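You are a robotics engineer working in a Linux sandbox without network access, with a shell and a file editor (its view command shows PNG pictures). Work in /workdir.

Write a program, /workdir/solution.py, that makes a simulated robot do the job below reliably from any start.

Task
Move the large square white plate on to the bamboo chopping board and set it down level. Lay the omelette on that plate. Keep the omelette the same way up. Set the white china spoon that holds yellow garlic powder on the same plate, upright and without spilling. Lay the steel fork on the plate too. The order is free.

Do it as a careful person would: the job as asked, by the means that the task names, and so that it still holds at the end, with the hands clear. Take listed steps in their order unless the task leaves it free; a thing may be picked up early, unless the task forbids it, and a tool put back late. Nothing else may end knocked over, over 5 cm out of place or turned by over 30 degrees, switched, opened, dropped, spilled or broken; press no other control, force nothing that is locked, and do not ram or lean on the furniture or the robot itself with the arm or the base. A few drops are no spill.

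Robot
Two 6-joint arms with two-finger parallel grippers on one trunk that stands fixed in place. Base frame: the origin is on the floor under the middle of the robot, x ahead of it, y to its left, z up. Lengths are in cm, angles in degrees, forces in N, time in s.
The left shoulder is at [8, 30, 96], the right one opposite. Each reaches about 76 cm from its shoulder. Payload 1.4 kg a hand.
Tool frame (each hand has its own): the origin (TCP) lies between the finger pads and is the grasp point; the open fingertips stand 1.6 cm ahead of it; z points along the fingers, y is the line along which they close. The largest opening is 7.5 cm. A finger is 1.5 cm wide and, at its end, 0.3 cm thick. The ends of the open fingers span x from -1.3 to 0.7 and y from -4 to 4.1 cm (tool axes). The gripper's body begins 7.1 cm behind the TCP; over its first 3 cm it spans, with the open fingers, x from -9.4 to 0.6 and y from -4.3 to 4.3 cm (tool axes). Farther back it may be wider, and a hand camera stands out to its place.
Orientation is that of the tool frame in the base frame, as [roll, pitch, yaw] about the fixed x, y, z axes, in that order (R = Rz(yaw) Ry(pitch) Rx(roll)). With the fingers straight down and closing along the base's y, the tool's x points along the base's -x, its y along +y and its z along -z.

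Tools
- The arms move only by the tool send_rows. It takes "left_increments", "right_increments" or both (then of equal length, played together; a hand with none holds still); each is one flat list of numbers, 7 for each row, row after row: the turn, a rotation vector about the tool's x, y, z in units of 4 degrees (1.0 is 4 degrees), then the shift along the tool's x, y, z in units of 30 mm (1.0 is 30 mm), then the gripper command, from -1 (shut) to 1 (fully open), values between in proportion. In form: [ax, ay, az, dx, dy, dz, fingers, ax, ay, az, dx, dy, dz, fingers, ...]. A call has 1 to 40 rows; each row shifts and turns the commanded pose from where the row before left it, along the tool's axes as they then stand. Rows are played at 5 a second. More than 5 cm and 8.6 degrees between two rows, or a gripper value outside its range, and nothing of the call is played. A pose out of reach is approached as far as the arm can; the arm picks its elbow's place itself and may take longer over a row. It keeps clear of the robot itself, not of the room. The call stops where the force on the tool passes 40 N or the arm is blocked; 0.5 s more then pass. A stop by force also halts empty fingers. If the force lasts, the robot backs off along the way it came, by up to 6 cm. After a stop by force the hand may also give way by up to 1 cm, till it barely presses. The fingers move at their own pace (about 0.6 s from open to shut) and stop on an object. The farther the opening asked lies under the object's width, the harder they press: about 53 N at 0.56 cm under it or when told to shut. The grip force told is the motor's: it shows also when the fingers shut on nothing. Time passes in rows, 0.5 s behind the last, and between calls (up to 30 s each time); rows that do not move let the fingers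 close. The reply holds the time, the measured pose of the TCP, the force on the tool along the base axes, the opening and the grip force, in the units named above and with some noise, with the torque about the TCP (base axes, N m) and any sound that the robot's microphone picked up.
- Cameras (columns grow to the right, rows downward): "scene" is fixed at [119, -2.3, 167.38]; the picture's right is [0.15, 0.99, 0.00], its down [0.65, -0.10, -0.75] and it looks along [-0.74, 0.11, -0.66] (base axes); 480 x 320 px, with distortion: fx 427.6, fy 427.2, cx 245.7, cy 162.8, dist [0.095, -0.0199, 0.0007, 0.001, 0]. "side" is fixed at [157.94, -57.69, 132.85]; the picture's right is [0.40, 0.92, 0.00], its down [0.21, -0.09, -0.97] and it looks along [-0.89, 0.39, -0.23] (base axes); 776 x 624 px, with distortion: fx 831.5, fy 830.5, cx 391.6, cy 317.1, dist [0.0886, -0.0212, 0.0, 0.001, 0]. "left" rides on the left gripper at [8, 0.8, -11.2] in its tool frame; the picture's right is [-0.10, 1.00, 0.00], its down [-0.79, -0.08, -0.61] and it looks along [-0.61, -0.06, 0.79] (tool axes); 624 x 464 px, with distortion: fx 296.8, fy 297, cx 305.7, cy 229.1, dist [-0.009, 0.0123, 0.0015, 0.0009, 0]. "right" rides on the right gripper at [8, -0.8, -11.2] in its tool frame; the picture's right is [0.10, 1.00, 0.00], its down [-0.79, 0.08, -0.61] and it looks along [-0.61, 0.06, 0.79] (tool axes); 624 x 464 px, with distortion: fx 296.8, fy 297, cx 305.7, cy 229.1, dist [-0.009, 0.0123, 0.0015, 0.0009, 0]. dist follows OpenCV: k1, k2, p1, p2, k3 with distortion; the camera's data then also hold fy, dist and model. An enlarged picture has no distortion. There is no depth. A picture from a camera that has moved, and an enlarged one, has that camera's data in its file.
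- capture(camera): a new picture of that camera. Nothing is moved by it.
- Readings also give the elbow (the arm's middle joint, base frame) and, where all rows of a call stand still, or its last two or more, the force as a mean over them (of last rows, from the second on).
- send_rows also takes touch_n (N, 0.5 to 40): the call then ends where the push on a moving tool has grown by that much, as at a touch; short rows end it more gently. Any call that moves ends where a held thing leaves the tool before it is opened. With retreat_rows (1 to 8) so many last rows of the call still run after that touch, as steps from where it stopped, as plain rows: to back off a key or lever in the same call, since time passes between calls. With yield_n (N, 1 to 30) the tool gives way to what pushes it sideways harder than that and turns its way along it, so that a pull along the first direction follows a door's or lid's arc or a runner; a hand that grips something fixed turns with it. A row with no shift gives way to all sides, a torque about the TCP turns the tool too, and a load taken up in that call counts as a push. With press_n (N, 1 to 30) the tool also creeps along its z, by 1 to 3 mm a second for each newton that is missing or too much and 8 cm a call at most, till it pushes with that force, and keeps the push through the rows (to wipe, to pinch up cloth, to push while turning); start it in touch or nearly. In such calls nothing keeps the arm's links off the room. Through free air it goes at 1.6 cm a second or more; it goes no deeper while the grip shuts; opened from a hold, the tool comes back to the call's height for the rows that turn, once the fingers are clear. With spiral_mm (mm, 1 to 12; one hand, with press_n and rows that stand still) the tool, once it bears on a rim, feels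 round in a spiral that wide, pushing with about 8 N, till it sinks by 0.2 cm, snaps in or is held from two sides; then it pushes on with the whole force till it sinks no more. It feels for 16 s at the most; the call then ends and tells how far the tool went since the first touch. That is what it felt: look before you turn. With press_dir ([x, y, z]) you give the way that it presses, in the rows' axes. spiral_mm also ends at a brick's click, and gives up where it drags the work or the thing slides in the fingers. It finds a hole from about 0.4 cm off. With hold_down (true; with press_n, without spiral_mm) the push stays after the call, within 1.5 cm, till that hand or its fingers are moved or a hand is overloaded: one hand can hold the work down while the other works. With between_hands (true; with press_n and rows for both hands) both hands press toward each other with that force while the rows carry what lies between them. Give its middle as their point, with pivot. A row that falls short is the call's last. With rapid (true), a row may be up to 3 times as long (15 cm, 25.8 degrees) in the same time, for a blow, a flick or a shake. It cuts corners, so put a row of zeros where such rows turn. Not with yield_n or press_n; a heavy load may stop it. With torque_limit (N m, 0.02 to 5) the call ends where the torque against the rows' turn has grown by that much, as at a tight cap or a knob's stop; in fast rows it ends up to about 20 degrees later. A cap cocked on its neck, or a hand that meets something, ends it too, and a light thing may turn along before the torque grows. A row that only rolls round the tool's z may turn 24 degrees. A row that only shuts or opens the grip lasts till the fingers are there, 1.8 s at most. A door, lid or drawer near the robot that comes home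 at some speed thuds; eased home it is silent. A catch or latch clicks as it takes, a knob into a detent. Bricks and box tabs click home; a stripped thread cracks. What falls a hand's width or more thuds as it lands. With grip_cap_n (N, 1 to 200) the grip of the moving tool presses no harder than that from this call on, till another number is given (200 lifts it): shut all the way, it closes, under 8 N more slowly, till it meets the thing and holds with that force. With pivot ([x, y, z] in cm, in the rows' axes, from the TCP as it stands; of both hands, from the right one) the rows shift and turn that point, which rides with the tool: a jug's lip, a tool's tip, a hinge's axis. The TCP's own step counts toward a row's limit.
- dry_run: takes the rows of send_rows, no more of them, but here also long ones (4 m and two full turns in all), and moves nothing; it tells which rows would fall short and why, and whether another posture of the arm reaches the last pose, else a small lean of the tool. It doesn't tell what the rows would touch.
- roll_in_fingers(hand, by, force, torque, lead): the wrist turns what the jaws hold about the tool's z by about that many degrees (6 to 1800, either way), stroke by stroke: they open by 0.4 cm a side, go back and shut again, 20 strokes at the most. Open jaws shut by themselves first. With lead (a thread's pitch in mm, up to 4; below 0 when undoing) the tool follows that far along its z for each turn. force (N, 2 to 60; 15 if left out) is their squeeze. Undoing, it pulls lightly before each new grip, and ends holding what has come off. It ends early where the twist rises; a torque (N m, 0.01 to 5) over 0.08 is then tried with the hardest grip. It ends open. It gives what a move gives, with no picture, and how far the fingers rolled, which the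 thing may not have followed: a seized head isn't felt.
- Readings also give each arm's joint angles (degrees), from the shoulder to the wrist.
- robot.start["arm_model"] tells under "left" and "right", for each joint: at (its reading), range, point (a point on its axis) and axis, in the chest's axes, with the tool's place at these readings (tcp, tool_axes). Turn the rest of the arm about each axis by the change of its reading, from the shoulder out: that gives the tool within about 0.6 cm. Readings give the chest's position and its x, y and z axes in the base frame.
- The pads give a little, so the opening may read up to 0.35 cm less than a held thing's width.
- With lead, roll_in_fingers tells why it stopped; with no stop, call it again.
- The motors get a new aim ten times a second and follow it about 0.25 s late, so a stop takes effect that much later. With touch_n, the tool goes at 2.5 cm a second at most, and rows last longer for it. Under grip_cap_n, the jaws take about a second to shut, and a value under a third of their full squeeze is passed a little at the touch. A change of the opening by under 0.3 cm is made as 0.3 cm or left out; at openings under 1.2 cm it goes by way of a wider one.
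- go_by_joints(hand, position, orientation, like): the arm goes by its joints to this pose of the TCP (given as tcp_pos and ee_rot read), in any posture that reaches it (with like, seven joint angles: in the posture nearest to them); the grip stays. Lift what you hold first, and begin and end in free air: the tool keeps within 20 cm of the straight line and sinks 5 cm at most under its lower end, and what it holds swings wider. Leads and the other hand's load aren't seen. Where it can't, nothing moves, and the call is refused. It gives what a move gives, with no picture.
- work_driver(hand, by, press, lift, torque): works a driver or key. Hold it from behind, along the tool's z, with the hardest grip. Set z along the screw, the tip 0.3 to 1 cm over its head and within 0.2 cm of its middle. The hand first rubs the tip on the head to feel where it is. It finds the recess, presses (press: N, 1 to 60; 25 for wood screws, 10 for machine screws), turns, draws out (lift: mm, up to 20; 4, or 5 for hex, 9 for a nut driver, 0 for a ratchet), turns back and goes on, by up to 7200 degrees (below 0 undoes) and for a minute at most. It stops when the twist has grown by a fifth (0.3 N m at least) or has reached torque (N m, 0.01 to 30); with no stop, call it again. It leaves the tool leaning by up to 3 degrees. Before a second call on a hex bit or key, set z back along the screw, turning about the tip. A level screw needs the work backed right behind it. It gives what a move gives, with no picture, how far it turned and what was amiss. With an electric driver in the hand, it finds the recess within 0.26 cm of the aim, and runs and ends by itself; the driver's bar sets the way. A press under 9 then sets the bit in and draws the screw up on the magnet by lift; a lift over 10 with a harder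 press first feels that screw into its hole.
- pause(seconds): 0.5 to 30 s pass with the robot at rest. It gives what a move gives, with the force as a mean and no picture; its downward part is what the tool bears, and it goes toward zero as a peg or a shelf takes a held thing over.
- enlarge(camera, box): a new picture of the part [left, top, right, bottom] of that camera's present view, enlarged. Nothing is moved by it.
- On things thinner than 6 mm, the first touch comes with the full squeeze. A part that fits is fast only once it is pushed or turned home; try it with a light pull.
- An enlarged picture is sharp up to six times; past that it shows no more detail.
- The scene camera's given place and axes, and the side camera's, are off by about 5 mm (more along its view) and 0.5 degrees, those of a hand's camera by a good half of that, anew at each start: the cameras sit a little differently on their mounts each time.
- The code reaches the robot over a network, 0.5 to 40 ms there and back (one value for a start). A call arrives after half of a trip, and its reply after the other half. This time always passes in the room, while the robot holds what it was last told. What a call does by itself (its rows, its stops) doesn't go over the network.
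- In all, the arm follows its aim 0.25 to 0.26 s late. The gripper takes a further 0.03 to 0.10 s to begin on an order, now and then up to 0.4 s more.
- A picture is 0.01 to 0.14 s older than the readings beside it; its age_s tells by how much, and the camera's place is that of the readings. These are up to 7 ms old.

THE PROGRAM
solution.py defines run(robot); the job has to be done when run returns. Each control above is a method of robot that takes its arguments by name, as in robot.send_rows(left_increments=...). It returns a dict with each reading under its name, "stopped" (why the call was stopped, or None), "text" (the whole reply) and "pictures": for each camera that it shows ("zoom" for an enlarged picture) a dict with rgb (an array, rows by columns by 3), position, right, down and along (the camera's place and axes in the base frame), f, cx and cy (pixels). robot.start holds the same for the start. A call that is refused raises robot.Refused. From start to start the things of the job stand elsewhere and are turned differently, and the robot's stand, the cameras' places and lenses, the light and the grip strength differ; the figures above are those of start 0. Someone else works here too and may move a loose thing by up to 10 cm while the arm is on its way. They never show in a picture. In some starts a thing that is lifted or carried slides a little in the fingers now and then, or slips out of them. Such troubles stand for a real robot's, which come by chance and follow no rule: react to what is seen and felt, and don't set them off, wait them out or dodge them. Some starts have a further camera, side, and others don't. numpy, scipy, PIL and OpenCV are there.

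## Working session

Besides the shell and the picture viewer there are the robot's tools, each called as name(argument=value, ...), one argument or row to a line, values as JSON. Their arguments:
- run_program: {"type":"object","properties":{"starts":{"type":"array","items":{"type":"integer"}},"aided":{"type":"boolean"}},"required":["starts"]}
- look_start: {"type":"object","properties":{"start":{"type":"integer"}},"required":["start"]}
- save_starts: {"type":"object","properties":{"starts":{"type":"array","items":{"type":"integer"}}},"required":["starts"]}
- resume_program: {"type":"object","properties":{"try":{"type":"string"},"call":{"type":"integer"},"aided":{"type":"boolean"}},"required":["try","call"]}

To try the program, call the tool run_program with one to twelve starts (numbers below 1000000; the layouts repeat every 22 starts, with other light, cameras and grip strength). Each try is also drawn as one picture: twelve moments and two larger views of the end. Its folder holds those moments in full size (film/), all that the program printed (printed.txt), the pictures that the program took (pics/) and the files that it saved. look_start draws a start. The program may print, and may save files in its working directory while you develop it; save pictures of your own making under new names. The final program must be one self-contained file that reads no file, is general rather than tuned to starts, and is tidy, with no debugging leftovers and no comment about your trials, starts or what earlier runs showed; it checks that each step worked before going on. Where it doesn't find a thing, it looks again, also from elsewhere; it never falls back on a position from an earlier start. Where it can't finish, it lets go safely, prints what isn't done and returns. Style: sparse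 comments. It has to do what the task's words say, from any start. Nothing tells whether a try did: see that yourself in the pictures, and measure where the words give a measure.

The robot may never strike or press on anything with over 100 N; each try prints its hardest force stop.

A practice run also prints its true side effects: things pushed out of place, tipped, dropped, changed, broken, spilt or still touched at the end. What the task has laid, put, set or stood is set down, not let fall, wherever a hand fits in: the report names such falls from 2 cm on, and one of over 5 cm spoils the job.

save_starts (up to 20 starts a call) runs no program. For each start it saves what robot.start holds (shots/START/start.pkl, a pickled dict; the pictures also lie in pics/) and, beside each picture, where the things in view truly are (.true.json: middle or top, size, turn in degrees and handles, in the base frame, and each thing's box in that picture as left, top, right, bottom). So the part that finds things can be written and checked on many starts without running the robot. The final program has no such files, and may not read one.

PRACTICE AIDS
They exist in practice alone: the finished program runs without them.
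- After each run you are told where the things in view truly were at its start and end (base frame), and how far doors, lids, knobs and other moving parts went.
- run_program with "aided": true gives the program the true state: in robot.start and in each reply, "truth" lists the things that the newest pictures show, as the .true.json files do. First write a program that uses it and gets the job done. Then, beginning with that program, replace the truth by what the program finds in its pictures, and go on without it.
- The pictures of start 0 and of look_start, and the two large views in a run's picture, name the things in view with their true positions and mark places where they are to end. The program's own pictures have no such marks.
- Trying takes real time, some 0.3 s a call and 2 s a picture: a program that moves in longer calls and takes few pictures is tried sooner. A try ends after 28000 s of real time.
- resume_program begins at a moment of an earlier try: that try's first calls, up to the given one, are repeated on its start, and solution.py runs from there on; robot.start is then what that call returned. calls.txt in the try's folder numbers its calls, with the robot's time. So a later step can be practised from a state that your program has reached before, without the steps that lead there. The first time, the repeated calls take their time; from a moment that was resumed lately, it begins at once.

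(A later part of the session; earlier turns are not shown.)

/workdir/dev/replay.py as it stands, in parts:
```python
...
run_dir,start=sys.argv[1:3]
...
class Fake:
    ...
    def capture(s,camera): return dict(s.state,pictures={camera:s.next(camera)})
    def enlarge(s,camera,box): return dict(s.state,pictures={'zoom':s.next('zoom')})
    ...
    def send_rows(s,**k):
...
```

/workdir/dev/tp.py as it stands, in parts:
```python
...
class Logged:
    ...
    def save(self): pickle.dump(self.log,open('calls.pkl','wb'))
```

```bash
cd /workdir; ls runs/050_start535 runs/050_start535/film; ls runs/050_start535/pics | grep png | tr '\n' ' '; cat runs/050_start535/printed.txt; cut -c1-150 runs/050_start535/calls.txt | sed -n '60,240p' | awk '{printf "%s | ", $0} NR%3==0{print ""}' | cut -c1-260
```

```text
runs/050_start535:
calls.txt
film
film.png
pics
printed.txt
solution.py

runs/050_start535/film:
00_0s.png
01_16s.png
02_45s.png
03_68s.png
04_88s.png
05_121s.png
06_154s.png
07_195s.png
08_230s.png
09_282s.png
10_358s.png
11_416s.png
000_left.png 000_right.png 000_scene.png 000_side.png 006_zoom.png 007_zoom.png 012_left.png 016_left.png 020_left.png 024_left.png 028_left.png 032_left.png 033_zoom.png 036_zoom.png 037_zoom.png 039_zoom.png 040_zoom.png 041_zoom.png 042_zoom.png 044_zoom.png 045_zoom.png 052_zoom.png 058_zoom.png 066_zoom.png 076_zoom.png 077_zoom.png 078_zoom.png 079_zoom.png 080_zoom.png 085_left.png 086_zoom.png 090_left.png 091_zoom.png 096_left.png 097_zoom.png 103_left.png 104_zoom.png 116_zoom.png 117_zoom.png 118_zoom.png 119_zoom.png 120_zoom.png 125_left.png 126_zoom.png 130_left.png 131_zoom.png 136_left.png 137_zoom.png 147_zoom.png 148_zoom.png 149_zoom.png 150_zoom.png 151_zoom.png 153_zoom.png 154_zoom.png 155_zoom.png 160_left.png 161_zoom.png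 165_left.png 166_zoom.png 169_left.png 170_zoom.png 174_left.png 175_zoom.png 179_left.png 180_zoom.png 185_left.png 186_zoom.png 189_left.png 190_zoom.png 201_zoom.png 202_zoom.png 203_zoom.png 204_zoom.png 206_zoom.png 207_zoom.png 208_zoom.png 209_zoom.png 210_zoom.png 211_zoom.png 212_zoom.png 213_zoom.png 214_zoom.png 215_zoom.png 216_zoom.png 217_zoom.png 218_zoom.png 219_zoom.png 220_zoom.png 221_zoom.png 223_zoom.png 224_zoom.png 225_zoom.png 226_zoom.png 227_zoom.png 228_zoom.png 229_zoom.png 230_zoom.png 231_zoom.png 232_zoom.png 233_zoom.png 234_zoom.png 235_zoom.png 236_zoom.png 237_zoom.png 238_zoom.png 239_zoom.png 241_zoom.png 242_zoom.png 243_zoom.png 244_zoom.png 245_zoom.png 246_zoom.png 247_zoom.png 248_zoom.png 249_zoom.png 250_zoom.png 251_zoom.png 252_zoom.png 253_zoom.png 254_zoom.png 255_zoom.png 256_zoom.png 257_zoom.png 259_zoom.png 260_zoom.png 261_zoom.png 262_zoom.png 263_zoom.png 264_zoom.png 265_zoom.png 266_zoom.png 267_zoom.png 268_zoom.png 269_zoom.png 270_zoom.png 271_zoom.png 272_zoom.png 273_zoom.png 274_zoom.png Not done: the plate is not on the board; the garlic spoon is not on the plate (the plate is out of reach)
60 111.8 s enlarge | 61 112.6 s enlarge | 62 112.7 s enlarge | 
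63 115.4 s enlarge | 64 115.8 s enlarge | 65 120.8 s send_rows | 
66 121.7 s dry_run | 67 124.7 s send_rows | 68 124.7 s capture | 
69 124.8 s enlarge | 70 131.3 s send_rows | 71 132.8 s send_rows | 
72 132.8 s capture | 73 132.9 s enlarge | 74 135.2 s send_rows | 
75 136.7 s send_rows | 76 141.1 s send_rows | 77 141.1 s capture | 
78 141.2 s enlarge | 79 144.2 s send_rows | 80 145.2 s send_rows | 
81 146.5 s send_rows | 82 154.1 s send_rows | 83 154.1 s capture | 
84 154.2 s enlarge | 85 157.3 s send_rows | 86 158.8 s send_rows | 
87 160.9 s send_rows | 88 162.2 s send_rows | 89 163.8 s send_rows | 
90 165.6 s send_rows | 91 167.1 s send_rows | 92 167.2 s dry_run | 
93 171.7 s send_rows | 94 171.8 s enlarge | 95 172.4 s enlarge | 
96 172.4 s enlarge | 97 175.1 s enlarge | 98 175.6 s enlarge | 
99 180.4 s send_rows | 100 183.3 s dry_run | 101 186.1 s send_rows | 
102 186.1 s capture | 103 186.2 s enlarge | 104 194.6 s send_rows | 
105 196.1 s send_rows | 106 196.2 s capture | 107 196.2 s enlarge | 
108 205.1 s send_rows | 109 206.7 s send_rows | 110 209.4 s send_rows | 
111 209.4 s capture | 112 209.5 s enlarge | 113 215.1 s send_rows | 
114 218.4 s send_rows | 115 220.0 s send_rows | 116 221.5 s send_rows | 
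117 223.3 s send_rows | 118 224.8 s send_rows | 119 224.9 s dry_run | 
120 227.7 s send_rows | 121 227.7 s enlarge | 122 228.4 s enlarge | 
123 228.4 s enlarge | 124 228.9 s enlarge | 125 230.2 s enlarge | 
126 230.2 s enlarge | 127 230.3 s enlarge | 128 240.8 s enlarge | 
129 246.7 s send_rows | 130 249.5 s dry_run | 131 252.3 s send_rows | 
132 252.3 s capture | 133 252.4 s enlarge | 134 266.4 s dry_run | 
135 267.7 s send_rows | 136 267.8 s capture | 137 267.8 s enlarge | 
138 274.2 s dry_run | 139 275.5 s send_rows | 140 275.6 s capture | 
141 275.6 s enlarge | 142 282.1 s send_rows | 143 283.7 s send_rows | 
144 283.7 s capture | 145 283.8 s enlarge | 146 290.8 s send_rows | 
147 292.6 s send_rows | 148 295.3 s send_rows | 149 295.4 s capture | 
150 295.4 s enlarge | 151 301.5 s send_rows | 152 310.1 s send_rows | 
153 311.6 s send_rows | 154 311.7 s capture | 155 311.8 s enlarge | 
156 314.1 s send_rows | 157 315.8 s send_rows | 158 315.9 s capture | 
159 315.9 s enlarge | 160 322.6 s send_rows | 161 323.9 s send_rows | 
162 326.4 s send_rows | 163 327.4 s send_rows | 164 329.3 s send_rows | 
165 331.1 s send_rows | 166 332.6 s send_rows | 167 332.7 s dry_run | 
168 337.1 s send_rows | 169 337.1 s enlarge | 170 337.6 s enlarge | 
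171 337.7 s enlarge | 172 340.5 s enlarge | 173 341.0 s enlarge | 
174 341.9 s enlarge | 175 342.5 s enlarge | 176 342.6 s enlarge | 
177 346.3 s enlarge | 178 346.8 s enlarge | 179 348.0 s enlarge | 
180 348.6 s enlarge | 181 348.7 s enlarge | 182 352.1 s enlarge | 
183 352.6 s enlarge | 184 353.8 s enlarge | 185 354.4 s enlarge | 
186 354.5 s enlarge | 187 358.0 s enlarge | 188 358.5 s enlarge | 
189 359.8 s enlarge | 190 360.3 s enlarge | 191 360.4 s enlarge | 
192 363.8 s enlarge | 193 364.3 s enlarge | 194 365.5 s enlarge | 
195 366.1 s enlarge | 196 366.2 s enlarge | 197 369.7 s enlarge | 
198 370.2 s enlarge | 199 371.5 s enlarge | 200 372.1 s enlarge | 
201 372.1 s enlarge | 202 375.4 s enlarge | 203 375.9 s enlarge | 
204 377.2 s enlarge | 205 377.7 s enlarge | 206 377.8 s enlarge | 
207 381.1 s enlarge | 208 381.6 s enlarge | 209 382.6 s enlarge | 
210 383.2 s enlarge | 211 383.3 s enlarge | 212 386.6 s enlarge | 
213 387.1 s enlarge | 214 388.3 s enlarge | 215 388.9 s enlarge | 
216 389.0 s enlarge | 217 392.3 s enlarge | 218 392.8 s enlarge | 
219 394.0 s enlarge | 220 394.6 s enlarge | 221 394.7 s enlarge | 
222 398.2 s enlarge | 223 398.7 s enlarge | 224 399.9 s enlarge | 
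225 400.4 s enlarge | 226 400.5 s enlarge | 227 404.1 s enlarge | 
228 404.6 s enlarge | 229 405.7 s enlarge | 230 406.3 s enlarge | 
231 406.4 s enlarge | 232 409.8 s enlarge | 233 410.3 s enlarge | 
234 411.5 s enlarge | 235 412.1 s enlarge | 236 412.1 s enlarge | 
237 415.1 s enlarge | 238 415.6 s enlarge | 
```

View /workdir/runs/050_start535/film.png

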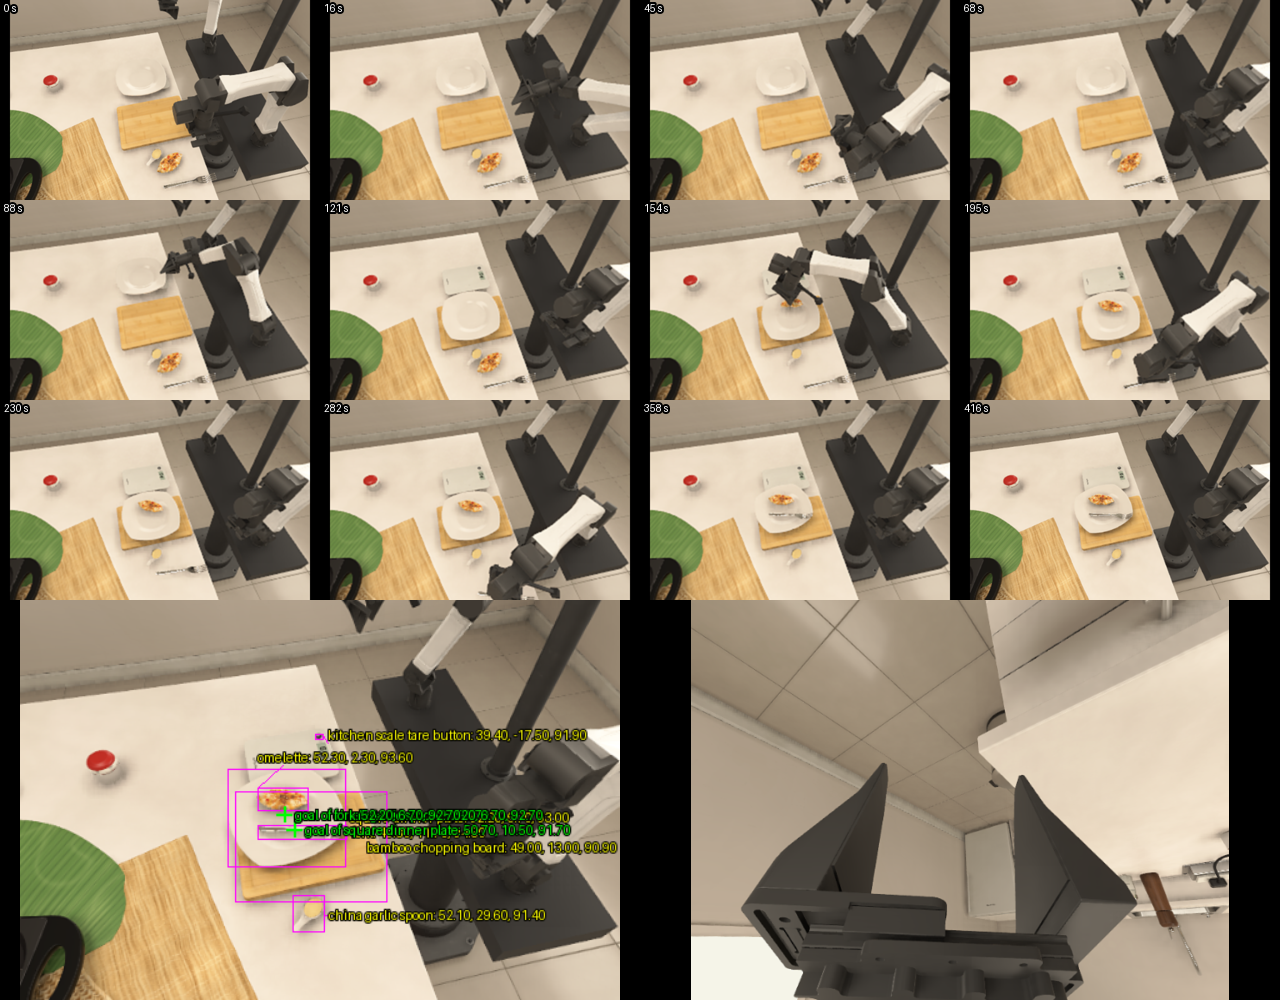

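```bash
cd /workdir; python3 - <<'E'
from PIL import Image, ImageDraw
n="136_left 137_zoom 147_zoom 160_left 161_zoom 174_left 175_zoom 179_left 180_zoom 185_left 186_zoom 189_left 190_zoom 201_zoom 202_zoom 203_zoom".split()
W,H=400,300
M=Image.new('RGB',(W*4,H*4))
for k,x in enumerate(n):
    im=Image.open(f'runs/050_start535/pics/{x}.png').convert('RGB'); im.thumbnail((W,H)); ImageDraw.Draw(im).text((4,4),x,fill='red')
    M.paste(im,(k%4*W,k//4*H))
M.save('/tmp/seq535.png')
E
sed -n 1,200p src/c_vision.py | head -5; cat dev/replay.py | head -40
```

```text
# ---------------------------------------------------------------- seeing

DOUBT, GLARE = 0.07, 246
# replay.py RUN START : feeds a try's pictures to the traced program
import sys,glob,json,pickle,numpy as np
from PIL import Image
run_dir,start=sys.argv[1:3]
src=''.join(open(f).read() for f in sorted(glob.glob(sys.argv[3]+'/[a-z]_*.py' if len(sys.argv)>3 else '/workdir/src/[a-z]_*.py')))
exec(src+open('/workdir/dev/tp.py').read()+open('/workdir/dev/trace.py').read())
def pic(f):
    d=json.load(open(f[:-4]+'.json')); d['rgb']=np.array(Image.open(f).convert('RGB')); return d
class End(Exception): pass
class Fake:
    class Refused(Exception): pass
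    def __init__(s):
        s.start=pickle.load(open(f'/workdir/shots/{start}/start.pkl','rb'))
        s.start['pictures']={c:pic(f'/workdir/runs/{run_dir}/pics/000_{c}.png') for c in('scene','left','right')}
        s.files=[f for f in sorted(glob.glob(f'/workdir/runs/{run_dir}/pics/*.png')) if '/000_' not in f]
        s.state={k:v for k,v in s.start.items() if k not in('pictures','truth')}
    def next(s,kind):
        if not s.files: raise End
        f=s.files.pop(0)
        if not f.endswith(kind+'.png'): raise End('out of step at '+f+' wanted '+kind)
        print('   pic',f.split('/')[-1]); return pic(f)
    def capture(s,camera): return dict(s.state,pictures={camera:s.next(camera)})
    def enlarge(s,camera,box): return dict(s.state,pictures={'zoom':s.next('zoom')})
    def dry_run(s,**k): return dict(text='every row is in reach')
    def send_rows(s,**k):
        for h,a in DEV['job'].arms.items():
            if h+'_increments' in k:
                rows=np.array(k[h+'_increments']).reshape(-1,7); P=a.aim
                for r in rows: P=P@Pose(r[3:6]*3,turn(r[:3]*4))
                q=joints(h,P); P=forward(h,q-a.droop(q))
                s.state[h+'_tcp_pos']=P.p; s.state[h+'_ee_rot']=Rotation.from_matrix(P.R).as_euler('xyz',degrees=True)
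                w=DEV['job'].at_work; width={'plate':0.4,'omelette':4.5,'fork':0.8,'spoon':4.1}[w[1]] if w else 0
                s.state[h+'_opening']=max(a.gap,width); s.state[h+'_grasp_force']=6*(a.gap<width)
        return dict(s.state,stopped=None,text='')
DEV['robot']=R=Logged(Fake())
try: _run(R)
except End as e: print('END',e)
pickle.dump({k:DEV[k] for k in ('views','finds')},open('/tmp/views.pkl','wb'))
```

View /tmp/seq535.png

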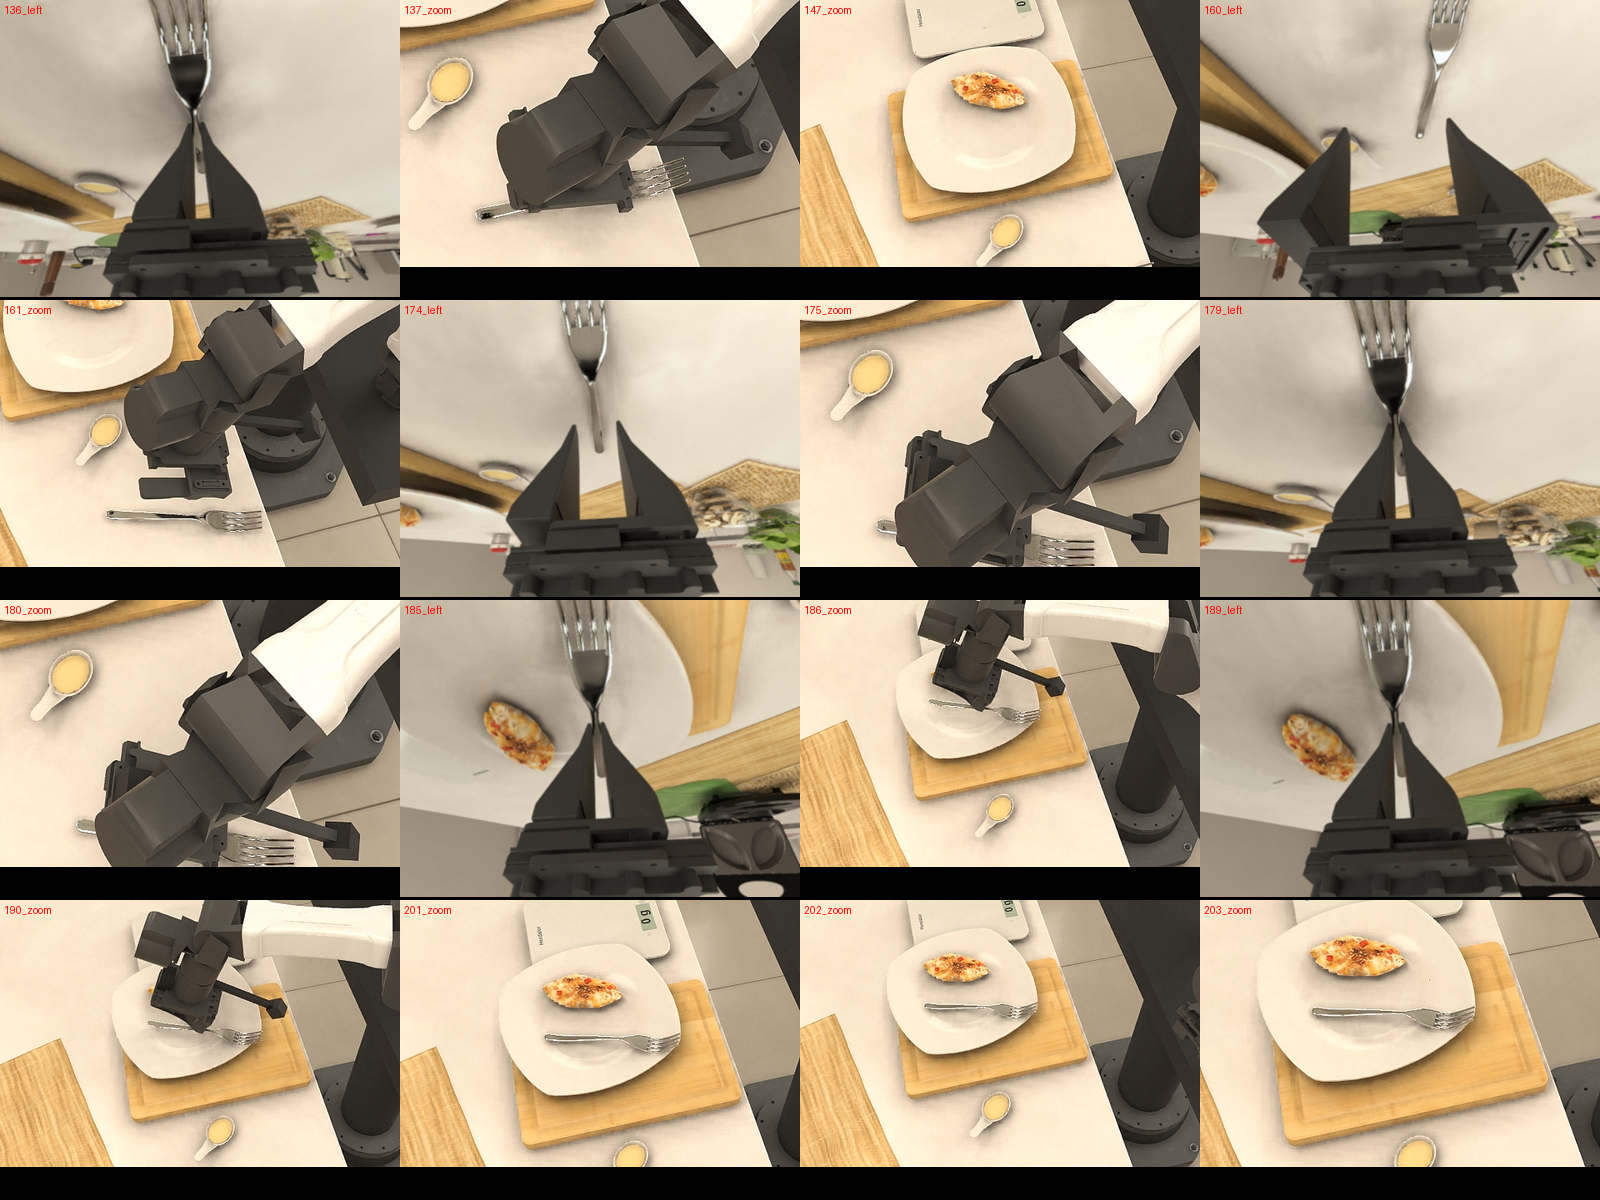

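```bash
cd /workdir; ls shots | tr '\n' ' ' | cut -c1-100; echo; grep -n "PLATE_FOOT\|BOARD_HEIGHT\|def board_distance" -A0 src/b_shapes.py; sed -n 1,80p src/b_shapes.py; cat dev/trace.py | head -80
```

```text
0 1 10 11 12 13 14 15 16 17 18 19 2 20 200 201 202 203 204 205 206 207 208 209 21 210 211 212 213 21

7:BOARD_HALF, BOARD_CORNER, BOARD_HEIGHT, BOARD_BEVEL = np.array([14.9, 10.6]), 1.3, 1.75, 0.25
--
9:PLATE_HALF, PLATE_CORNER, PLATE_HEIGHT, PLATE_FOOT = 12.35, 9.8, 2.6, 7.2
--
20:def board_distance(x, y):
--
43:plate_bottom = plate_profile([PLATE_FOOT, 7.4, 8.7], [0, 0.7, 1.42], 2.25)
--
132:BOARD = Shape("board", board_distance, level(BOARD_HEIGHT), underside(board_distance, level(0.0), 6),


# ---------------------------------------------------------------- the things' shapes
# Each has its origin on what it stands on, and x along its length.

COUNTER = 90.0
BOARD_HALF, BOARD_CORNER, BOARD_HEIGHT, BOARD_BEVEL = np.array([14.9, 10.6]), 1.3, 1.75, 0.25
SCALE_REACH, SCALE_HEIGHT = 13.5, 1.8
PLATE_HALF, PLATE_CORNER, PLATE_HEIGHT, PLATE_FOOT = 12.35, 9.8, 2.6, 7.2
FORK_X = [-9.75, -9.0, -7.5, 0.0, 1.6, 2.8, 4.2, 5.6, 6.5, 8.0, 9.75]
FORK_Z = [0.3, 0.15, 0.2, 0.95, 1.1, 0.95, 0.4, 0.1, 0.25, 0.95, 2.15]
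FORK_HALF = [0.45, 0.65, 0.63, 0.38, 0.35, 0.5, 1.1, 1.25, 1.25, 1.15, 1.0]
SPOON_BOWL, SPOON_POWDER = np.array([2.65, 2.05]), np.array([2.15, 1.62])
HANDLE_X = [-6.3, -5.9, -4.3, -3.2, -2.3]
HANDLE_Z = [2.85, 2.65, 2.15, 1.7, 1.4]
HANDLE_HALF = [0.3, 0.65, 0.65, 0.8, 1.1]
OMELETTE_HALF = np.array([5.8, 2.9])


def board_distance(x, y):
    d = np.stack([np.abs(x), np.abs(y)], -1) - BOARD_HALF + BOARD_CORNER
    return np.linalg.norm(np.maximum(d, 0), axis=-1) + np.minimum(d.max(-1), 0) - BOARD_CORNER


def plate_distance(x, y):
    bulge = PLATE_HALF - PLATE_CORNER
    radius = (PLATE_CORNER ** 2 + bulge ** 2) / (2 * bulge)
    far, near = np.maximum(np.abs(x), np.abs(y)), np.minimum(np.abs(x), np.abs(y))
    return np.hypot(far + radius - PLATE_HALF, near) - radius


def plate_profile(radii, heights, edge):
    """Round as far as the last radius, and from there straight to the edge."""
    def height(x, y):
        rim = np.maximum(np.hypot(x, y) - radii[-1], 0)
        share = rim / (rim + np.maximum(-plate_distance(x, y), 1e-6))
        return np.interp(np.hypot(x, y), radii, heights) + (edge - heights[-1]) * share

    return height


plate_top = plate_profile([6.4, 8.4], [1.0, 1.75], PLATE_HEIGHT)
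plate_bottom = plate_profile([PLATE_FOOT, 7.4, 8.7], [0, 0.7, 1.42], 2.25)


def scale_distance(x, y):
    return np.maximum(np.abs(x), np.abs(y)) - SCALE_REACH


def oval_distance(x, y, half):
    k = np.hypot(x / half[0], y / half[1]) + 1e-6
    return (k - 1) * k / (np.hypot(x / half[0] ** 2, y / half[1] ** 2) + 1e-6 / half[1])


def strip_distance(x, y, stations, half):
    return np.maximum(np.abs(y) - np.interp(x, stations, half), np.maximum(stations[0] - x, x - stations[-1]))


def omelette_distance(x, y):
    a, b = OMELETTE_HALF
    radius = (a * a + b * b) / (2 * b)
    return (np.hypot(x, np.abs(y) + radius - b) - radius + oval_distance(x, y, OMELETTE_HALF)) / 2


def spoon_distance(x, y):
    return np.minimum(oval_distance(x, y, SPOON_BOWL), strip_distance(x, y, HANDLE_X, HANDLE_HALF))


def fork_distance(x, y):
    return strip_distance(x, y, FORK_X, FORK_HALF)


def outline(distance, step):
    """Evenly spaced points round a shape, anticlockwise, and their outward normals."""
    axis = np.arange(-16, 16, 0.05)
    inside = (distance(*np.meshgrid(axis, axis)) < 0).astype(np.uint8)
    line = axis[cv2.findContours(inside, cv2.RETR_EXTERNAL, cv2.CHAIN_APPROX_NONE)[0][0][::-1, 0]]
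    way = np.r_[0, np.cumsum(np.linalg.norm(np.diff(line, axis=0), axis=1))]
    points = line[np.searchsorted(way, np.arange(0, way[-1], step))]
    normals = np.stack([distance(*(points + d).T) - distance(*(points - d).T) for d in np.eye(2) * 0.05], 1)
import functools
def fmt(v):
    if isinstance(v,Pose):
        return f"({v.p[0]:.2f} {v.p[1]:.2f} {v.p[2]:.2f} y{v.yaw:.0f})" if v.p.ndim==1 else 'poses'
    if isinstance(v,Shape): return v.name
    if isinstance(v,Arm): return v.hand
    if isinstance(v,Plan): return f"plan m={v.merit:.2f} lean={np.degrees(np.arcsin(-v.hold.R[2,0])):.0f} bank={np.degrees(np.arcsin(v.hold.R[2,1])):.0f} hold={fmt(v.hold)} place={fmt(v.place)}"
    if isinstance(v,float): return f"{v:.2f}"
    if isinstance(v,tuple): return ' '.join(fmt(a) for a in v)
    if isinstance(v,(str,int,type(None))): return str(v)
    return '.'
DEV={'views':[],'finds':[]}
def traced(owner,name,extra=None):
    f=owner[name] if isinstance(owner,dict) else getattr(owner,name)
    def g(*a,**k):
        try: r=f(*a,**k)
        except Exception as e:
            print(f"#{DEV['robot'].n} {name} {fmt(a)} !! {type(e).__name__} {e}"); raise
        print(f"#{DEV['robot'].n} {name} {fmt(a) if not extra else extra(r,*a,**k)}"+('' if extra or r is None else ' -> '+fmt(r)))
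        return r
    if isinstance(owner,dict): owner[name]=g
    else: setattr(owner,name,g)
def miss(arm,goal):
    return f"miss {arm.pose.p-goal.p} {turn_of(arm.pose.R@goal.R.T).round(1)} z={arm.pose.p[2]:.2f} bias {arm.bias} F={arm.reply[arm.hand+'_wrist_force']} o={arm.opening}"
def found(r,shape,views,ground,low,high,expected=None):
    T=DEV['robot'].truth; s=''
    ids=[]
    for v in views:
        if not hasattr(v,'id'): v.id=len(DEV['views']); DEV['views'].append(dump_view(v))
        ids.append(v.id)
    t=None
    if T:
        P=truth_poses(list(T.values())); job=DEV['job']
        if 'board' in job.room and 'G' not in DEV and shape.name!='board' and len(job.room)>2:
            G=job.room['board']@P['board'].inverse()
            DEV['G']=G if abs(wrap(G.yaw))<90 else job.room['board']@flat_pose(0,0,0,180)@P['board'].inverse()
        if shape.name in P:
            t=DEV.get('G',flat_pose(0,0,0,0))@P[shape.name]; s=f" off {r[0].p-t.p} {wrap(r[0].yaw-t.yaw,shape.period):.0f}"
    DEV['finds'].append(dict(name=shape.name,ids=ids,low=low,high=high,pose=tuple(r[0]),score=r[1],truth=t and tuple(t),expected=expected and tuple(expected),held=bool(DEV['job'].hold),room={k:tuple(v) for k,v in DEV['job'].room.items()},n=DEV['robot'].n))
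    return f"{shape.name} {len(views)}v {fmt(r[0])} score {r[1]:.2f}{s}"
traced(globals(),'find',found)
for n in ('laying_plan',): traced(globals(),n)
for n in ('move_plate','plate_plan','lay','seek','survey','let_go','look_round','next_thing','close_in','board_is_there','plate_has_moved'): traced(Job,n)
traced(Arm,'lower',lambda r,a,g:miss(a,g))
traced(Job,'aim',lambda r,j,n,h:fmt(j.room[n]))
traced(Job,'look_at_hold',lambda r,j,v:fmt(j.hold))
traced(Job,'calibrate',lambda r,job,a:f"{a.hand} {a.errors.x} {[round(float(np.median(np.abs(f(a.errors.x)))),2) for f in a.errors.terms]} t={a.reply['time']}")
traced(Job,'travel',lambda r,job,a,g,*x:miss(a,g))
traced(Arm,'glide',lambda r,a,g,*x,**k:miss(a,g))
traced(Arm,'settle',lambda r,a,g,*x,**k:miss(a,g))
traced(Arm,'grip',lambda r,a,*x,**k:f"{x} o={a.opening} f={a.reply[a.hand+'_grasp_force']} z={a.pose.p[2]:.2f}")
_init=Job.__init__
def init(self,robot): DEV['job']=self; _init(self,robot)
Job.__init__=init
_run=globals().get('run') or (lambda robot: Job(robot).work())
def run(robot):
    DEV['robot']=robot=Logged(robot); t=time.time()
    try:
        with open('trace.txt','w',buffering=1) as f, contextlib.redirect_stdout(f): _run(robot)
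    finally:
        L=open('trace.txt').read().split('\n')
        print('\n'.join(l[:110] for l in L if ('!!' in l and 'close_in' not in l) or l.startswith(('Not done','   #')))[-250:])
        robot.save(); pickle.dump({k:DEV[k] for k in ('views','finds')},open('views.pkl','wb')); print('real',round(time.time()-t))
```

save_starts(
  starts=[535],
)

```text
shots/535: start.pkl, pics/000_scene.true.json, pics/000_right.true.json, pics/000_left.true.json, pics/000_side.true.json
```

```bash
cd /workdir; cp solution.py /tmp/final_d.py; timeout 550 python3 dev/replay.py 050_start535 535 > /tmp/r535.txt 2>&1; grep -n "pic 13[67]" /tmp/r535.txt; sed -n '/pic 179/,$p' /tmp/r535.txt | cut -c1-170 | head -70; tail -3 /tmp/r535.txt
cat > solution.py <<'E'
def run(robot):
    def show(r, tag):
        t = {x['name']: x for x in r.get('truth', [])}
        print(tag, r['time'], r['left_tcp_pos'], r['left_wrist_force'], r['left_opening'],
              {k: (v.get('middle'), v.get('turn')) for k, v in t.items() if 'plate' in k or 'fork' in k or 'omel' in k})
    print(robot.start['text'][:600])
    show(robot.capture(camera='scene'), 'now')
    robot.pause(seconds=5)
    show(robot.capture(camera='scene'), 'later')
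E
```

```text
#99 seek . . !! End out of step at /workdir/runs/050_start535/pics/125_left.png wanted zoom
#99 look_round . !! End out of step at /workdir/runs/050_start535/pics/125_left.png wanted zoom
END out of step at /workdir/runs/050_start535/pics/125_left.png wanted zoom
```

resume_program(
  try="050_start535",
  call=151,
  aided=true,
)

```text
start 535: the program crashed; ended at 302 s after 1 calls; force stops 0; side effects: fork is still touched; picture: runs/052_start535/film.png
truly, at the start (base frame, cm): square dinner plate middle [50.0, -12.0, 93.1], turned -90.0 degrees; chopping board top [50.7, 10.5, 91.7], turned 0.0 degrees; omelette middle [46.5, 33.0, 91.0]; china garlic spoon middle [52.1, 29.6, 91.4], turned -136.0 degrees; fork middle [41.3, 41.4, 91.1], turned 177.0 degrees; bamboo chopping board middle [49.0, 13.0, 90.9], turned 0.0 degrees; kitchen scale tare button middle [39.4, -17.5, 91.9], slid to -0.0 (shut 0.0, open 0.2); kitchen scale middle [48.0, -12.0, 90.9], turned -90.0 degrees
truly, at the end (base frame, cm): square dinner plate middle [49.6, 11.2, 93.0], turned -90.0 degrees; chopping board top [50.7, 10.5, 91.7], turned 0.0 degrees; omelette middle [48.8, 6.9, 93.6]; china garlic spoon middle [52.1, 29.6, 91.4], turned -136.0 degrees; fork middle [44.1, 45.8, 92.0], turned 159.0 degrees; bamboo chopping board middle [49.0, 13.0, 90.9], turned 0.0 degrees; mushroom slice middle [76.7, 53.4, 96.2], turned -27.0 degrees; mushroom slice middle [75.8, 56.9, 95.3], turned -144.0 degrees; mushroom slice middle [76.6, 57.5, 95.9], turned 174.0 degrees; glass mushroom bowl middle [77.7, 55.1, 93.0], turned -90.0 degrees; kitchen scale tare button middle [39.4, -17.5, 91.9], slid to -0.0 (shut 0.0, open 0.2); mushroom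 slice middle [79.4, 56.4, 95.2], turned -118.0 degrees; mushroom slice middle [80.1, 54.7, 96.2], turned -121.0 degrees; flat woven place mat middle [82.9, 30.2, 90.1], its own corners [[62.0, 47.5, 90.1], [74.6, 4.3, 90.1], [103.6, 12.8, 90.1], [91.0, 56.0, 90.1]], 100% lying open; island cupboard door middle [37.9, 39.9, 51.0], turned to 0.0 degrees (shut 0.0, open 108.0)
truly, parts that move: kitchen scale tare button slides from 0 (shut) to 2 (open) mm: -0 at the start, -0 to -0 on the way, -0 at the end; top right island drawer slides from 0 (shut) to 475 (open) mm: 0 at the start, 0 to 0 on the way, 0 at the end; second right island drawer slides from 0 (shut) to 475 (open) mm: 0 at the start, 0 to 0 on the way, 0 at the end; island cupboard door turns from 0 (shut) to 108 (open) degrees: 0 at the start, 0 to 0 on the way, 0 at the end
time: 301.5
left_tcp_pos: [44.32, 46.18, 92.94]
left_ee_rot: [179.1, 21.0, 160.2]
left_wrist_force: [-1.9, -1.0, -1.9]
left_ft_torque: [-0.04, -0.05, -0.01]
left_opening: 0.66
left_grasp_force: 40.8
left_joint angles: [-24.4, 24.5, 0.0, 85.8, 53.7, 76.2, -42.1]
left_elbow: [17.79, 35.42, 119.98]
right_tcp_pos: [19.25, -44.0, 105.33]
right_ee_rot: [-179.4, 20.1, 142.0]
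right_wrist_force: [0.3, -0.5, 0.0]
right_ft_torque: [0.03, -0.01, -0.01]
right_opening: 7.49
right_grasp_force: 0.1
right_joint angles: [-46.8, -23.1, 0.0, 105.6, 77.5, 87.6, -8.3]
right_elbow: [0.31, -23.89, 120.3]
left joints 
Traceback (most recent call last):
  File "solution.py", line 7, in run
    show(robot.capture(camera='scene'), 'now')
    ~~~~^^^^^^^^^^^^^^^^^^^^^^^^^^^^^^^^^^^^^^
  File "solution.py", line 4, in show
    print(tag, r['time'], r['left_tcp_pos'], r['left_wrist_force'], r['left_opening'],
               ~^^^^^^^^
KeyError: 'time'
```

```bash
cd /workdir; cut -c1-170 /tmp/r535.txt | tail -42
```

```text
#75 glide miss [-0.24 -0.01 -0.37] [-0.3  0.6 -0.4] z=94.36 bias [-0.12 -0.28 -0.18  0.23 -0.17 -0.12] F=[0.2, 0.1, -0.4] o=7.5
   pic 090_left.png
   pic 091_zoom.png
#77 find omelette 2v (46.36 33.68 90.00 y22) score 0.58
#77 aim (46.36 33.68 90.00 y22)
#78 glide miss [-0.05 -0.   -0.07] [0.3 0.1 0.3] z=92.56 bias [ 0.11 -0.3  -0.28  0.25  0.17  0.14] F=[0.2, 0.1, -0.4] o=7.5
#79 glide miss [-0.01 -0.05 -0.01] [-0.3  0.  -0.4] z=91.91 bias [ 0.11 -0.3  -0.28  0.25  0.17  0.14] F=[0.2, 0.1, -0.4] o=7.5
#79 lower miss [-0.01 -0.05 -0.01] [-0.3  0.  -0.4] z=91.91 bias [ 0.11 -0.3  -0.28  0.25  0.17  0.14] F=[0.2, 0.1, -0.4] o=7.5
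#80 grip (3.9, 6) o=4.5 f=6 z=91.91
   pic 096_left.png
   pic 097_zoom.png
#82 find omelette 2v (46.48 33.68 90.00 y22) score 0.43
#82 look_at_hold (-1.51 0.01 1.91 y170)
#83 glide miss [ 0.02 -0.05  0.59] [-0.1 -0.6 -0.2] z=97.22 bias [ 0.11  0.03  0.18 -0.15  0.17  0.13] F=[0.2, 0.1, -0.4] o=4.5
   pic 103_left.png
   pic 104_zoom.png
#86 find plate 2v (49.57 12.14 91.80 y-0) score 0.38
#86 plate_has_moved . . 1.50 -> False
#86 find omelette 2v (48.84 8.63 96.38 y-25) score 0.13
#86 look_at_hold (-1.51 0.01 1.91 y170)
#87 glide miss [0.15 0.34 0.15] [ 0.  -0.5  0.8] z=98.44 bias [ 0.11  0.19 -0.18  0.15  0.17  0.13] F=[0.2, 0.1, -0.4] o=4.5
#88 glide miss [-0.12 -0.22 -0.08] [-0.2  0.2 -0.6] z=95.80 bias [ 0.15  0.17 -0.28  0.23 -0.17 -0.04] F=[0.2, 0.1, -0.4] o=4.5
#89 glide miss [0.09 0.19 0.02] [ 0.3 -0.2  0.5] z=95.20 bias [ 0.15  0.17 -0.28  0.23 -0.17 -0.04] F=[0.2, 0.1, -0.4] o=4.5
#89 lower miss [0.09 0.19 0.02] [ 0.3 -0.2  0.5] z=95.20 bias [ 0.15  0.17 -0.28  0.23 -0.17 -0.04] F=[0.2, 0.1, -0.4] o=4.5
#90 grip (6.6000000000000005,) o=6.6000000000000005 f=0 z=95.21
#91 glide miss [ 0.15  0.25 -0.1 ] [0.3 0.3 0.4] z=97.71 bias [ 0.15  0.17 -0.28  0.23 -0.17 -0.04] F=[0.2, 0.1, -0.4] o=6.6000000000000005
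#92 glide miss [0.   0.1  0.35] [-0.1 -0.2 -0. ] z=101.37 bias [ 0.15  0.27  0.18 -0.15 -0.23 -0.17] F=[0.2, 0.1, -0.4] o=6.6000000000000005
#92 lay . omelette
#94 travel miss [-0.19  0.11 -0.23] [0.2 0.6 0.7] z=104.77 bias [-0.11  0.29 -0.2  -0.23  0.15  0.13] F=[0.2, 0.1, -0.4] o=6.6000000000000005
   pic 116_zoom.png
#95 find plate 1v (49.47 12.24 91.80 y-0) score 0.63
   pic 117_zoom.png
#96 board_is_there . -> .
   pic 118_zoom.png
#97 find omelette 1v (46.57 6.87 92.93 y-40) score 0.07
   pic 119_zoom.png
#98 find fork 1v (40.64 41.40 90.03 y173) score 0.07
   pic 120_zoom.png
#99 find spoon 1v (50.68 29.20 90.00 y-136) score 0.50
#99 seek . . !! End out of step at /workdir/runs/050_start535/pics/125_left.png wanted zoom
#99 look_round . !! End out of step at /workdir/runs/050_start535/pics/125_left.png wanted zoom
END out of step at /workdir/runs/050_start535/pics/125_left.png wanted zoom
```

```bash
cd /workdir; cat > solution.py <<'E'
import numpy as np
from scipy.spatial.transform import Rotation
def run(robot):
    R = Rotation.from_euler('xyz', robot.start['left_ee_rot'], degrees=True).as_matrix()
    def go(d, n):
        r = robot.send_rows(left_increments=[0, 0, 0, *map(float, R.T @ np.array(d) / 3 / n), -1] * n)
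        t = robot.capture(camera='scene').get('truth', [])
        print(r['left_tcp_pos'], r['stopped'], [(x['name'][:12], x.get('middle')) for x in t if 'plate' in x['name'] or 'fork' in x['name']])
    go([0, 0, 10], 10)
    for k in range(8):
        go([0.7, -4.2, 0], 4)
    go([0, 0, -5], 5)
E
```

```text
(no output)
```

resume_program(
  try="050_start535",
  call=151,
  aided=true,
)

```text
start 535: the program ran to its end; ended at 316 s after 20 calls; force stops 0; side effects: plate is still touched; picture: runs/053_start535/film.png
truly, at the start (base frame, cm): square dinner plate middle [50.0, -12.0, 93.1], turned -90.0 degrees; chopping board top [50.7, 10.5, 91.7], turned 0.0 degrees; omelette middle [46.5, 33.0, 91.0]; china garlic spoon middle [52.1, 29.6, 91.4], turned -136.0 degrees; fork middle [41.3, 41.4, 91.1], turned 177.0 degrees; bamboo chopping board middle [49.0, 13.0, 90.9], turned 0.0 degrees; kitchen scale tare button middle [39.4, -17.5, 91.9], slid to -0.0 (shut 0.0, open 0.2); kitchen scale middle [48.0, -12.0, 90.9], turned -90.0 degrees
truly, at the end (base frame, cm): square dinner plate middle [49.6, 11.2, 93.0], turned -90.0 degrees; chopping board top [50.7, 10.5, 91.7], turned 0.0 degrees; omelette middle [48.8, 6.9, 93.6]; china garlic spoon middle [52.1, 29.6, 91.4], turned -136.0 degrees; fork middle [45.0, 45.3, 91.1], turned 162.0 degrees; bamboo chopping board middle [49.0, 13.0, 90.9], turned 0.0 degrees; kitchen scale middle [48.0, -12.0, 90.9], turned -90.0 degrees; kitchen scale tare button middle [39.4, -17.5, 91.9], slid to -0.0 (shut 0.0, open 0.2); top right island drawer middle [57.7, -18.0, 77.9], slid to 0.0 (shut 0.0, open 47.5); flat woven place mat middle [82.9, 30.2, 90.1], its own corners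 [[62.0, 47.5, 90.1], [74.6, 4.3, 90.1], [103.6, 12.8, 90.1], [91.0, 56.0, 90.1]], 100% lying open; china salt spoon middle [73.5, 46.9, 91.6], turned -57.0 degrees; second right island drawer middle [57.7, -18.0, 63.5], slid to 0.0 (shut 0.0, open 47.5)
truly, parts that move: kitchen scale tare button slides from 0 (shut) to 2 (open) mm: -0 at the start, -0 to -0 on the way, -0 at the end; top right island drawer slides from 0 (shut) to 475 (open) mm: 0 at the start, 0 to 0 on the way, 0 at the end; second right island drawer slides from 0 (shut) to 475 (open) mm: 0 at the start, 0 to 0 on the way, 0 at the end
[44.4, 46.17, 98.22] stopped in row 6 (left hand): the held thing left the tool; the commanded pose is now the measured one [('square dinne', None), ('fork', None)]
[45.09, 41.99, 97.85] None [('square dinne', None), ('fork', None)]
[45.9, 37.69, 97.82] None [('square dinne', None), ('fork', None)]
[46.43, 33.54, 97.93] None [('square dinne', None), ('fork', None)]
[46.86, 29.47, 98.19] None [('square dinne', None), ('fork', None)]
[47.77, 25.11, 98.29] None [('square dinne', None), ('fork', None)]
[48.68, 20.87, 98.5] None [('square dinne', None), ('fork', None)]
[49.45, 16.92, 98.47] None [('square dinne', None), ('fork', None)]
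[50.13, 12.72, 98.39] None [('square dinne', None), ('fork', None)]
[50.1, 12.66, 94.58] None [('square dinne', None), ('fork', None)]
```

```bash
cd /workdir; cat > solution.py <<'E'
def run(robot):
    print(robot.start['text'][:230])
    robot.capture(camera='left')
    robot.enlarge(camera='side', box=[0, 0, 776, 624])
    robot.enlarge(camera='scene', box=[120, 80, 360, 240])
E
sed -n 146,160p runs/050_start535/calls.txt
```

```text
146 290.8 s send_rows
147 292.6 s send_rows
148 295.3 s send_rows
149 295.4 s capture
150 295.4 s enlarge
151 301.5 s send_rows
152 310.1 s send_rows
153 311.6 s send_rows
154 311.7 s capture
155 311.8 s enlarge
156 314.1 s send_rows
157 315.8 s send_rows
158 315.9 s capture
159 315.9 s enlarge
160 322.6 s send_rows
```

resume_program(
  try="050_start535",
  call=152,
  aided=true,
)

```text
start 535: the program ran to its end; ended at 310 s after 3 calls; force stops 0; side effects: fork is still touched; picture: runs/054_start535/film.png
truly, at the start (base frame, cm): square dinner plate middle [50.0, -12.0, 93.1], turned -90.0 degrees; chopping board top [50.7, 10.5, 91.7], turned 0.0 degrees; omelette middle [46.5, 33.0, 91.0]; china garlic spoon middle [52.1, 29.6, 91.4], turned -136.0 degrees; fork middle [41.3, 41.4, 91.1], turned 177.0 degrees; bamboo chopping board middle [49.0, 13.0, 90.9], turned 0.0 degrees; kitchen scale tare button middle [39.4, -17.5, 91.9], slid to -0.0 (shut 0.0, open 0.2); kitchen scale middle [48.0, -12.0, 90.9], turned -90.0 degrees
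truly, at the end (base frame, cm): square dinner plate middle [49.6, 11.2, 93.0], turned -90.0 degrees; chopping board top [50.7, 10.5, 91.7], turned 0.0 degrees; omelette middle [48.8, 6.9, 93.6]; china garlic spoon middle [52.1, 29.6, 91.4], turned -136.0 degrees; fork middle [49.5, 13.6, 96.8], turned 158.0 degrees; bamboo chopping board middle [49.0, 13.0, 90.9], turned 0.0 degrees; kitchen scale middle [48.0, -12.0, 90.9], turned -90.0 degrees; kitchen scale tare button middle [39.4, -17.5, 91.9], slid to -0.0 (shut 0.0, open 0.2); flat woven place mat middle [82.9, 30.2, 90.1], its own corners [[62.0, 47.5, 90.1], [74.6, 4.3, 90.1], [103.6, 12.8, 90.1], [91.0, 56.0, 90.1]], 100% lying open; top right island drawer middle [57.7, -18.0, 77.9], slid to 0.0 (shut 0.0, open 47.5)
truly, parts that move: kitchen scale tare button slides from 0 (shut) to 2 (open) mm: -0 at the start, -0 to -0 on the way, -0 at the end; top right island drawer slides from 0 (shut) to 475 (open) mm: 0 at the start, 0 to 0 on the way, 0 at the end
time: 310.1
left_tcp_pos: [49.79, 12.98, 98.23]
left_ee_rot: [-179.0, 22.6, 159.6]
left_wrist_force: [-7.7, 3.4, -3.6]
left_ft_torque: [-0.1, -0.06, -0.05]
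left_opening: 0.69
left_grasp_force: 26.8
left_joint angles: [20.9, 34.5,
```

resume_program(
  try="050_start535",
  call=155,
  aided=true,
)

```text
start 535: the program ran to its end; ended at 308 s after 3 calls; force stops 0; side effects: fork was let fall 2 cm into its place; picture: runs/055_start535/film.png
truly, at the start (base frame, cm): square dinner plate middle [50.0, -12.0, 93.1], turned -90.0 degrees; chopping board top [50.7, 10.5, 91.7], turned 0.0 degrees; omelette middle [46.5, 33.0, 91.0]; china garlic spoon middle [52.1, 29.6, 91.4], turned -136.0 degrees; fork middle [41.3, 41.4, 91.1], turned 177.0 degrees; bamboo chopping board middle [49.0, 13.0, 90.9], turned 0.0 degrees; kitchen scale tare button middle [39.4, -17.5, 91.9], slid to -0.0 (shut 0.0, open 0.2); kitchen scale middle [48.0, -12.0, 90.9], turned -90.0 degrees
truly, at the end (base frame, cm): square dinner plate middle [49.6, 11.2, 93.0], turned -90.0 degrees; chopping board top [50.7, 10.5, 91.7], turned 0.0 degrees; omelette middle [48.8, 6.9, 93.6]; china garlic spoon middle [52.1, 29.3, 91.4], turned -141.0 degrees; fork middle [46.9, 36.2, 91.1], turned 167.0 degrees; bamboo chopping board middle [49.0, 13.0, 90.9], turned 0.0 degrees; china salt spoon middle [73.5, 46.9, 91.6], turned -57.0 degrees; kitchen scale tare button middle [39.4, -17.5, 91.9], slid to -0.0 (shut 0.0, open 0.2); flat woven place mat middle [82.9, 30.2, 90.1], its own corners [[62.0, 47.5, 90.1], [74.6, 4.3, 90.1], [103.6, 12.8, 90.1], [91.0, 56.0, 90.1]], 100% lying open; mushroom slice middle [78.4, 52.9, 95.2], turned -15.0 degrees; glass mushroom bowl middle [77.7, 55.1, 93.0], turned -90.0 degrees; kitchen scale middle [48.0, -12.0, 90.9], turned -90.0 degrees
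truly, parts that move: kitchen scale tare button slides from 0 (shut) to 2 (open) mm: -0 at the start, -0 to -0 on the way, -0 at the end
1.83 times; it has an f, cx and cy of its own
```

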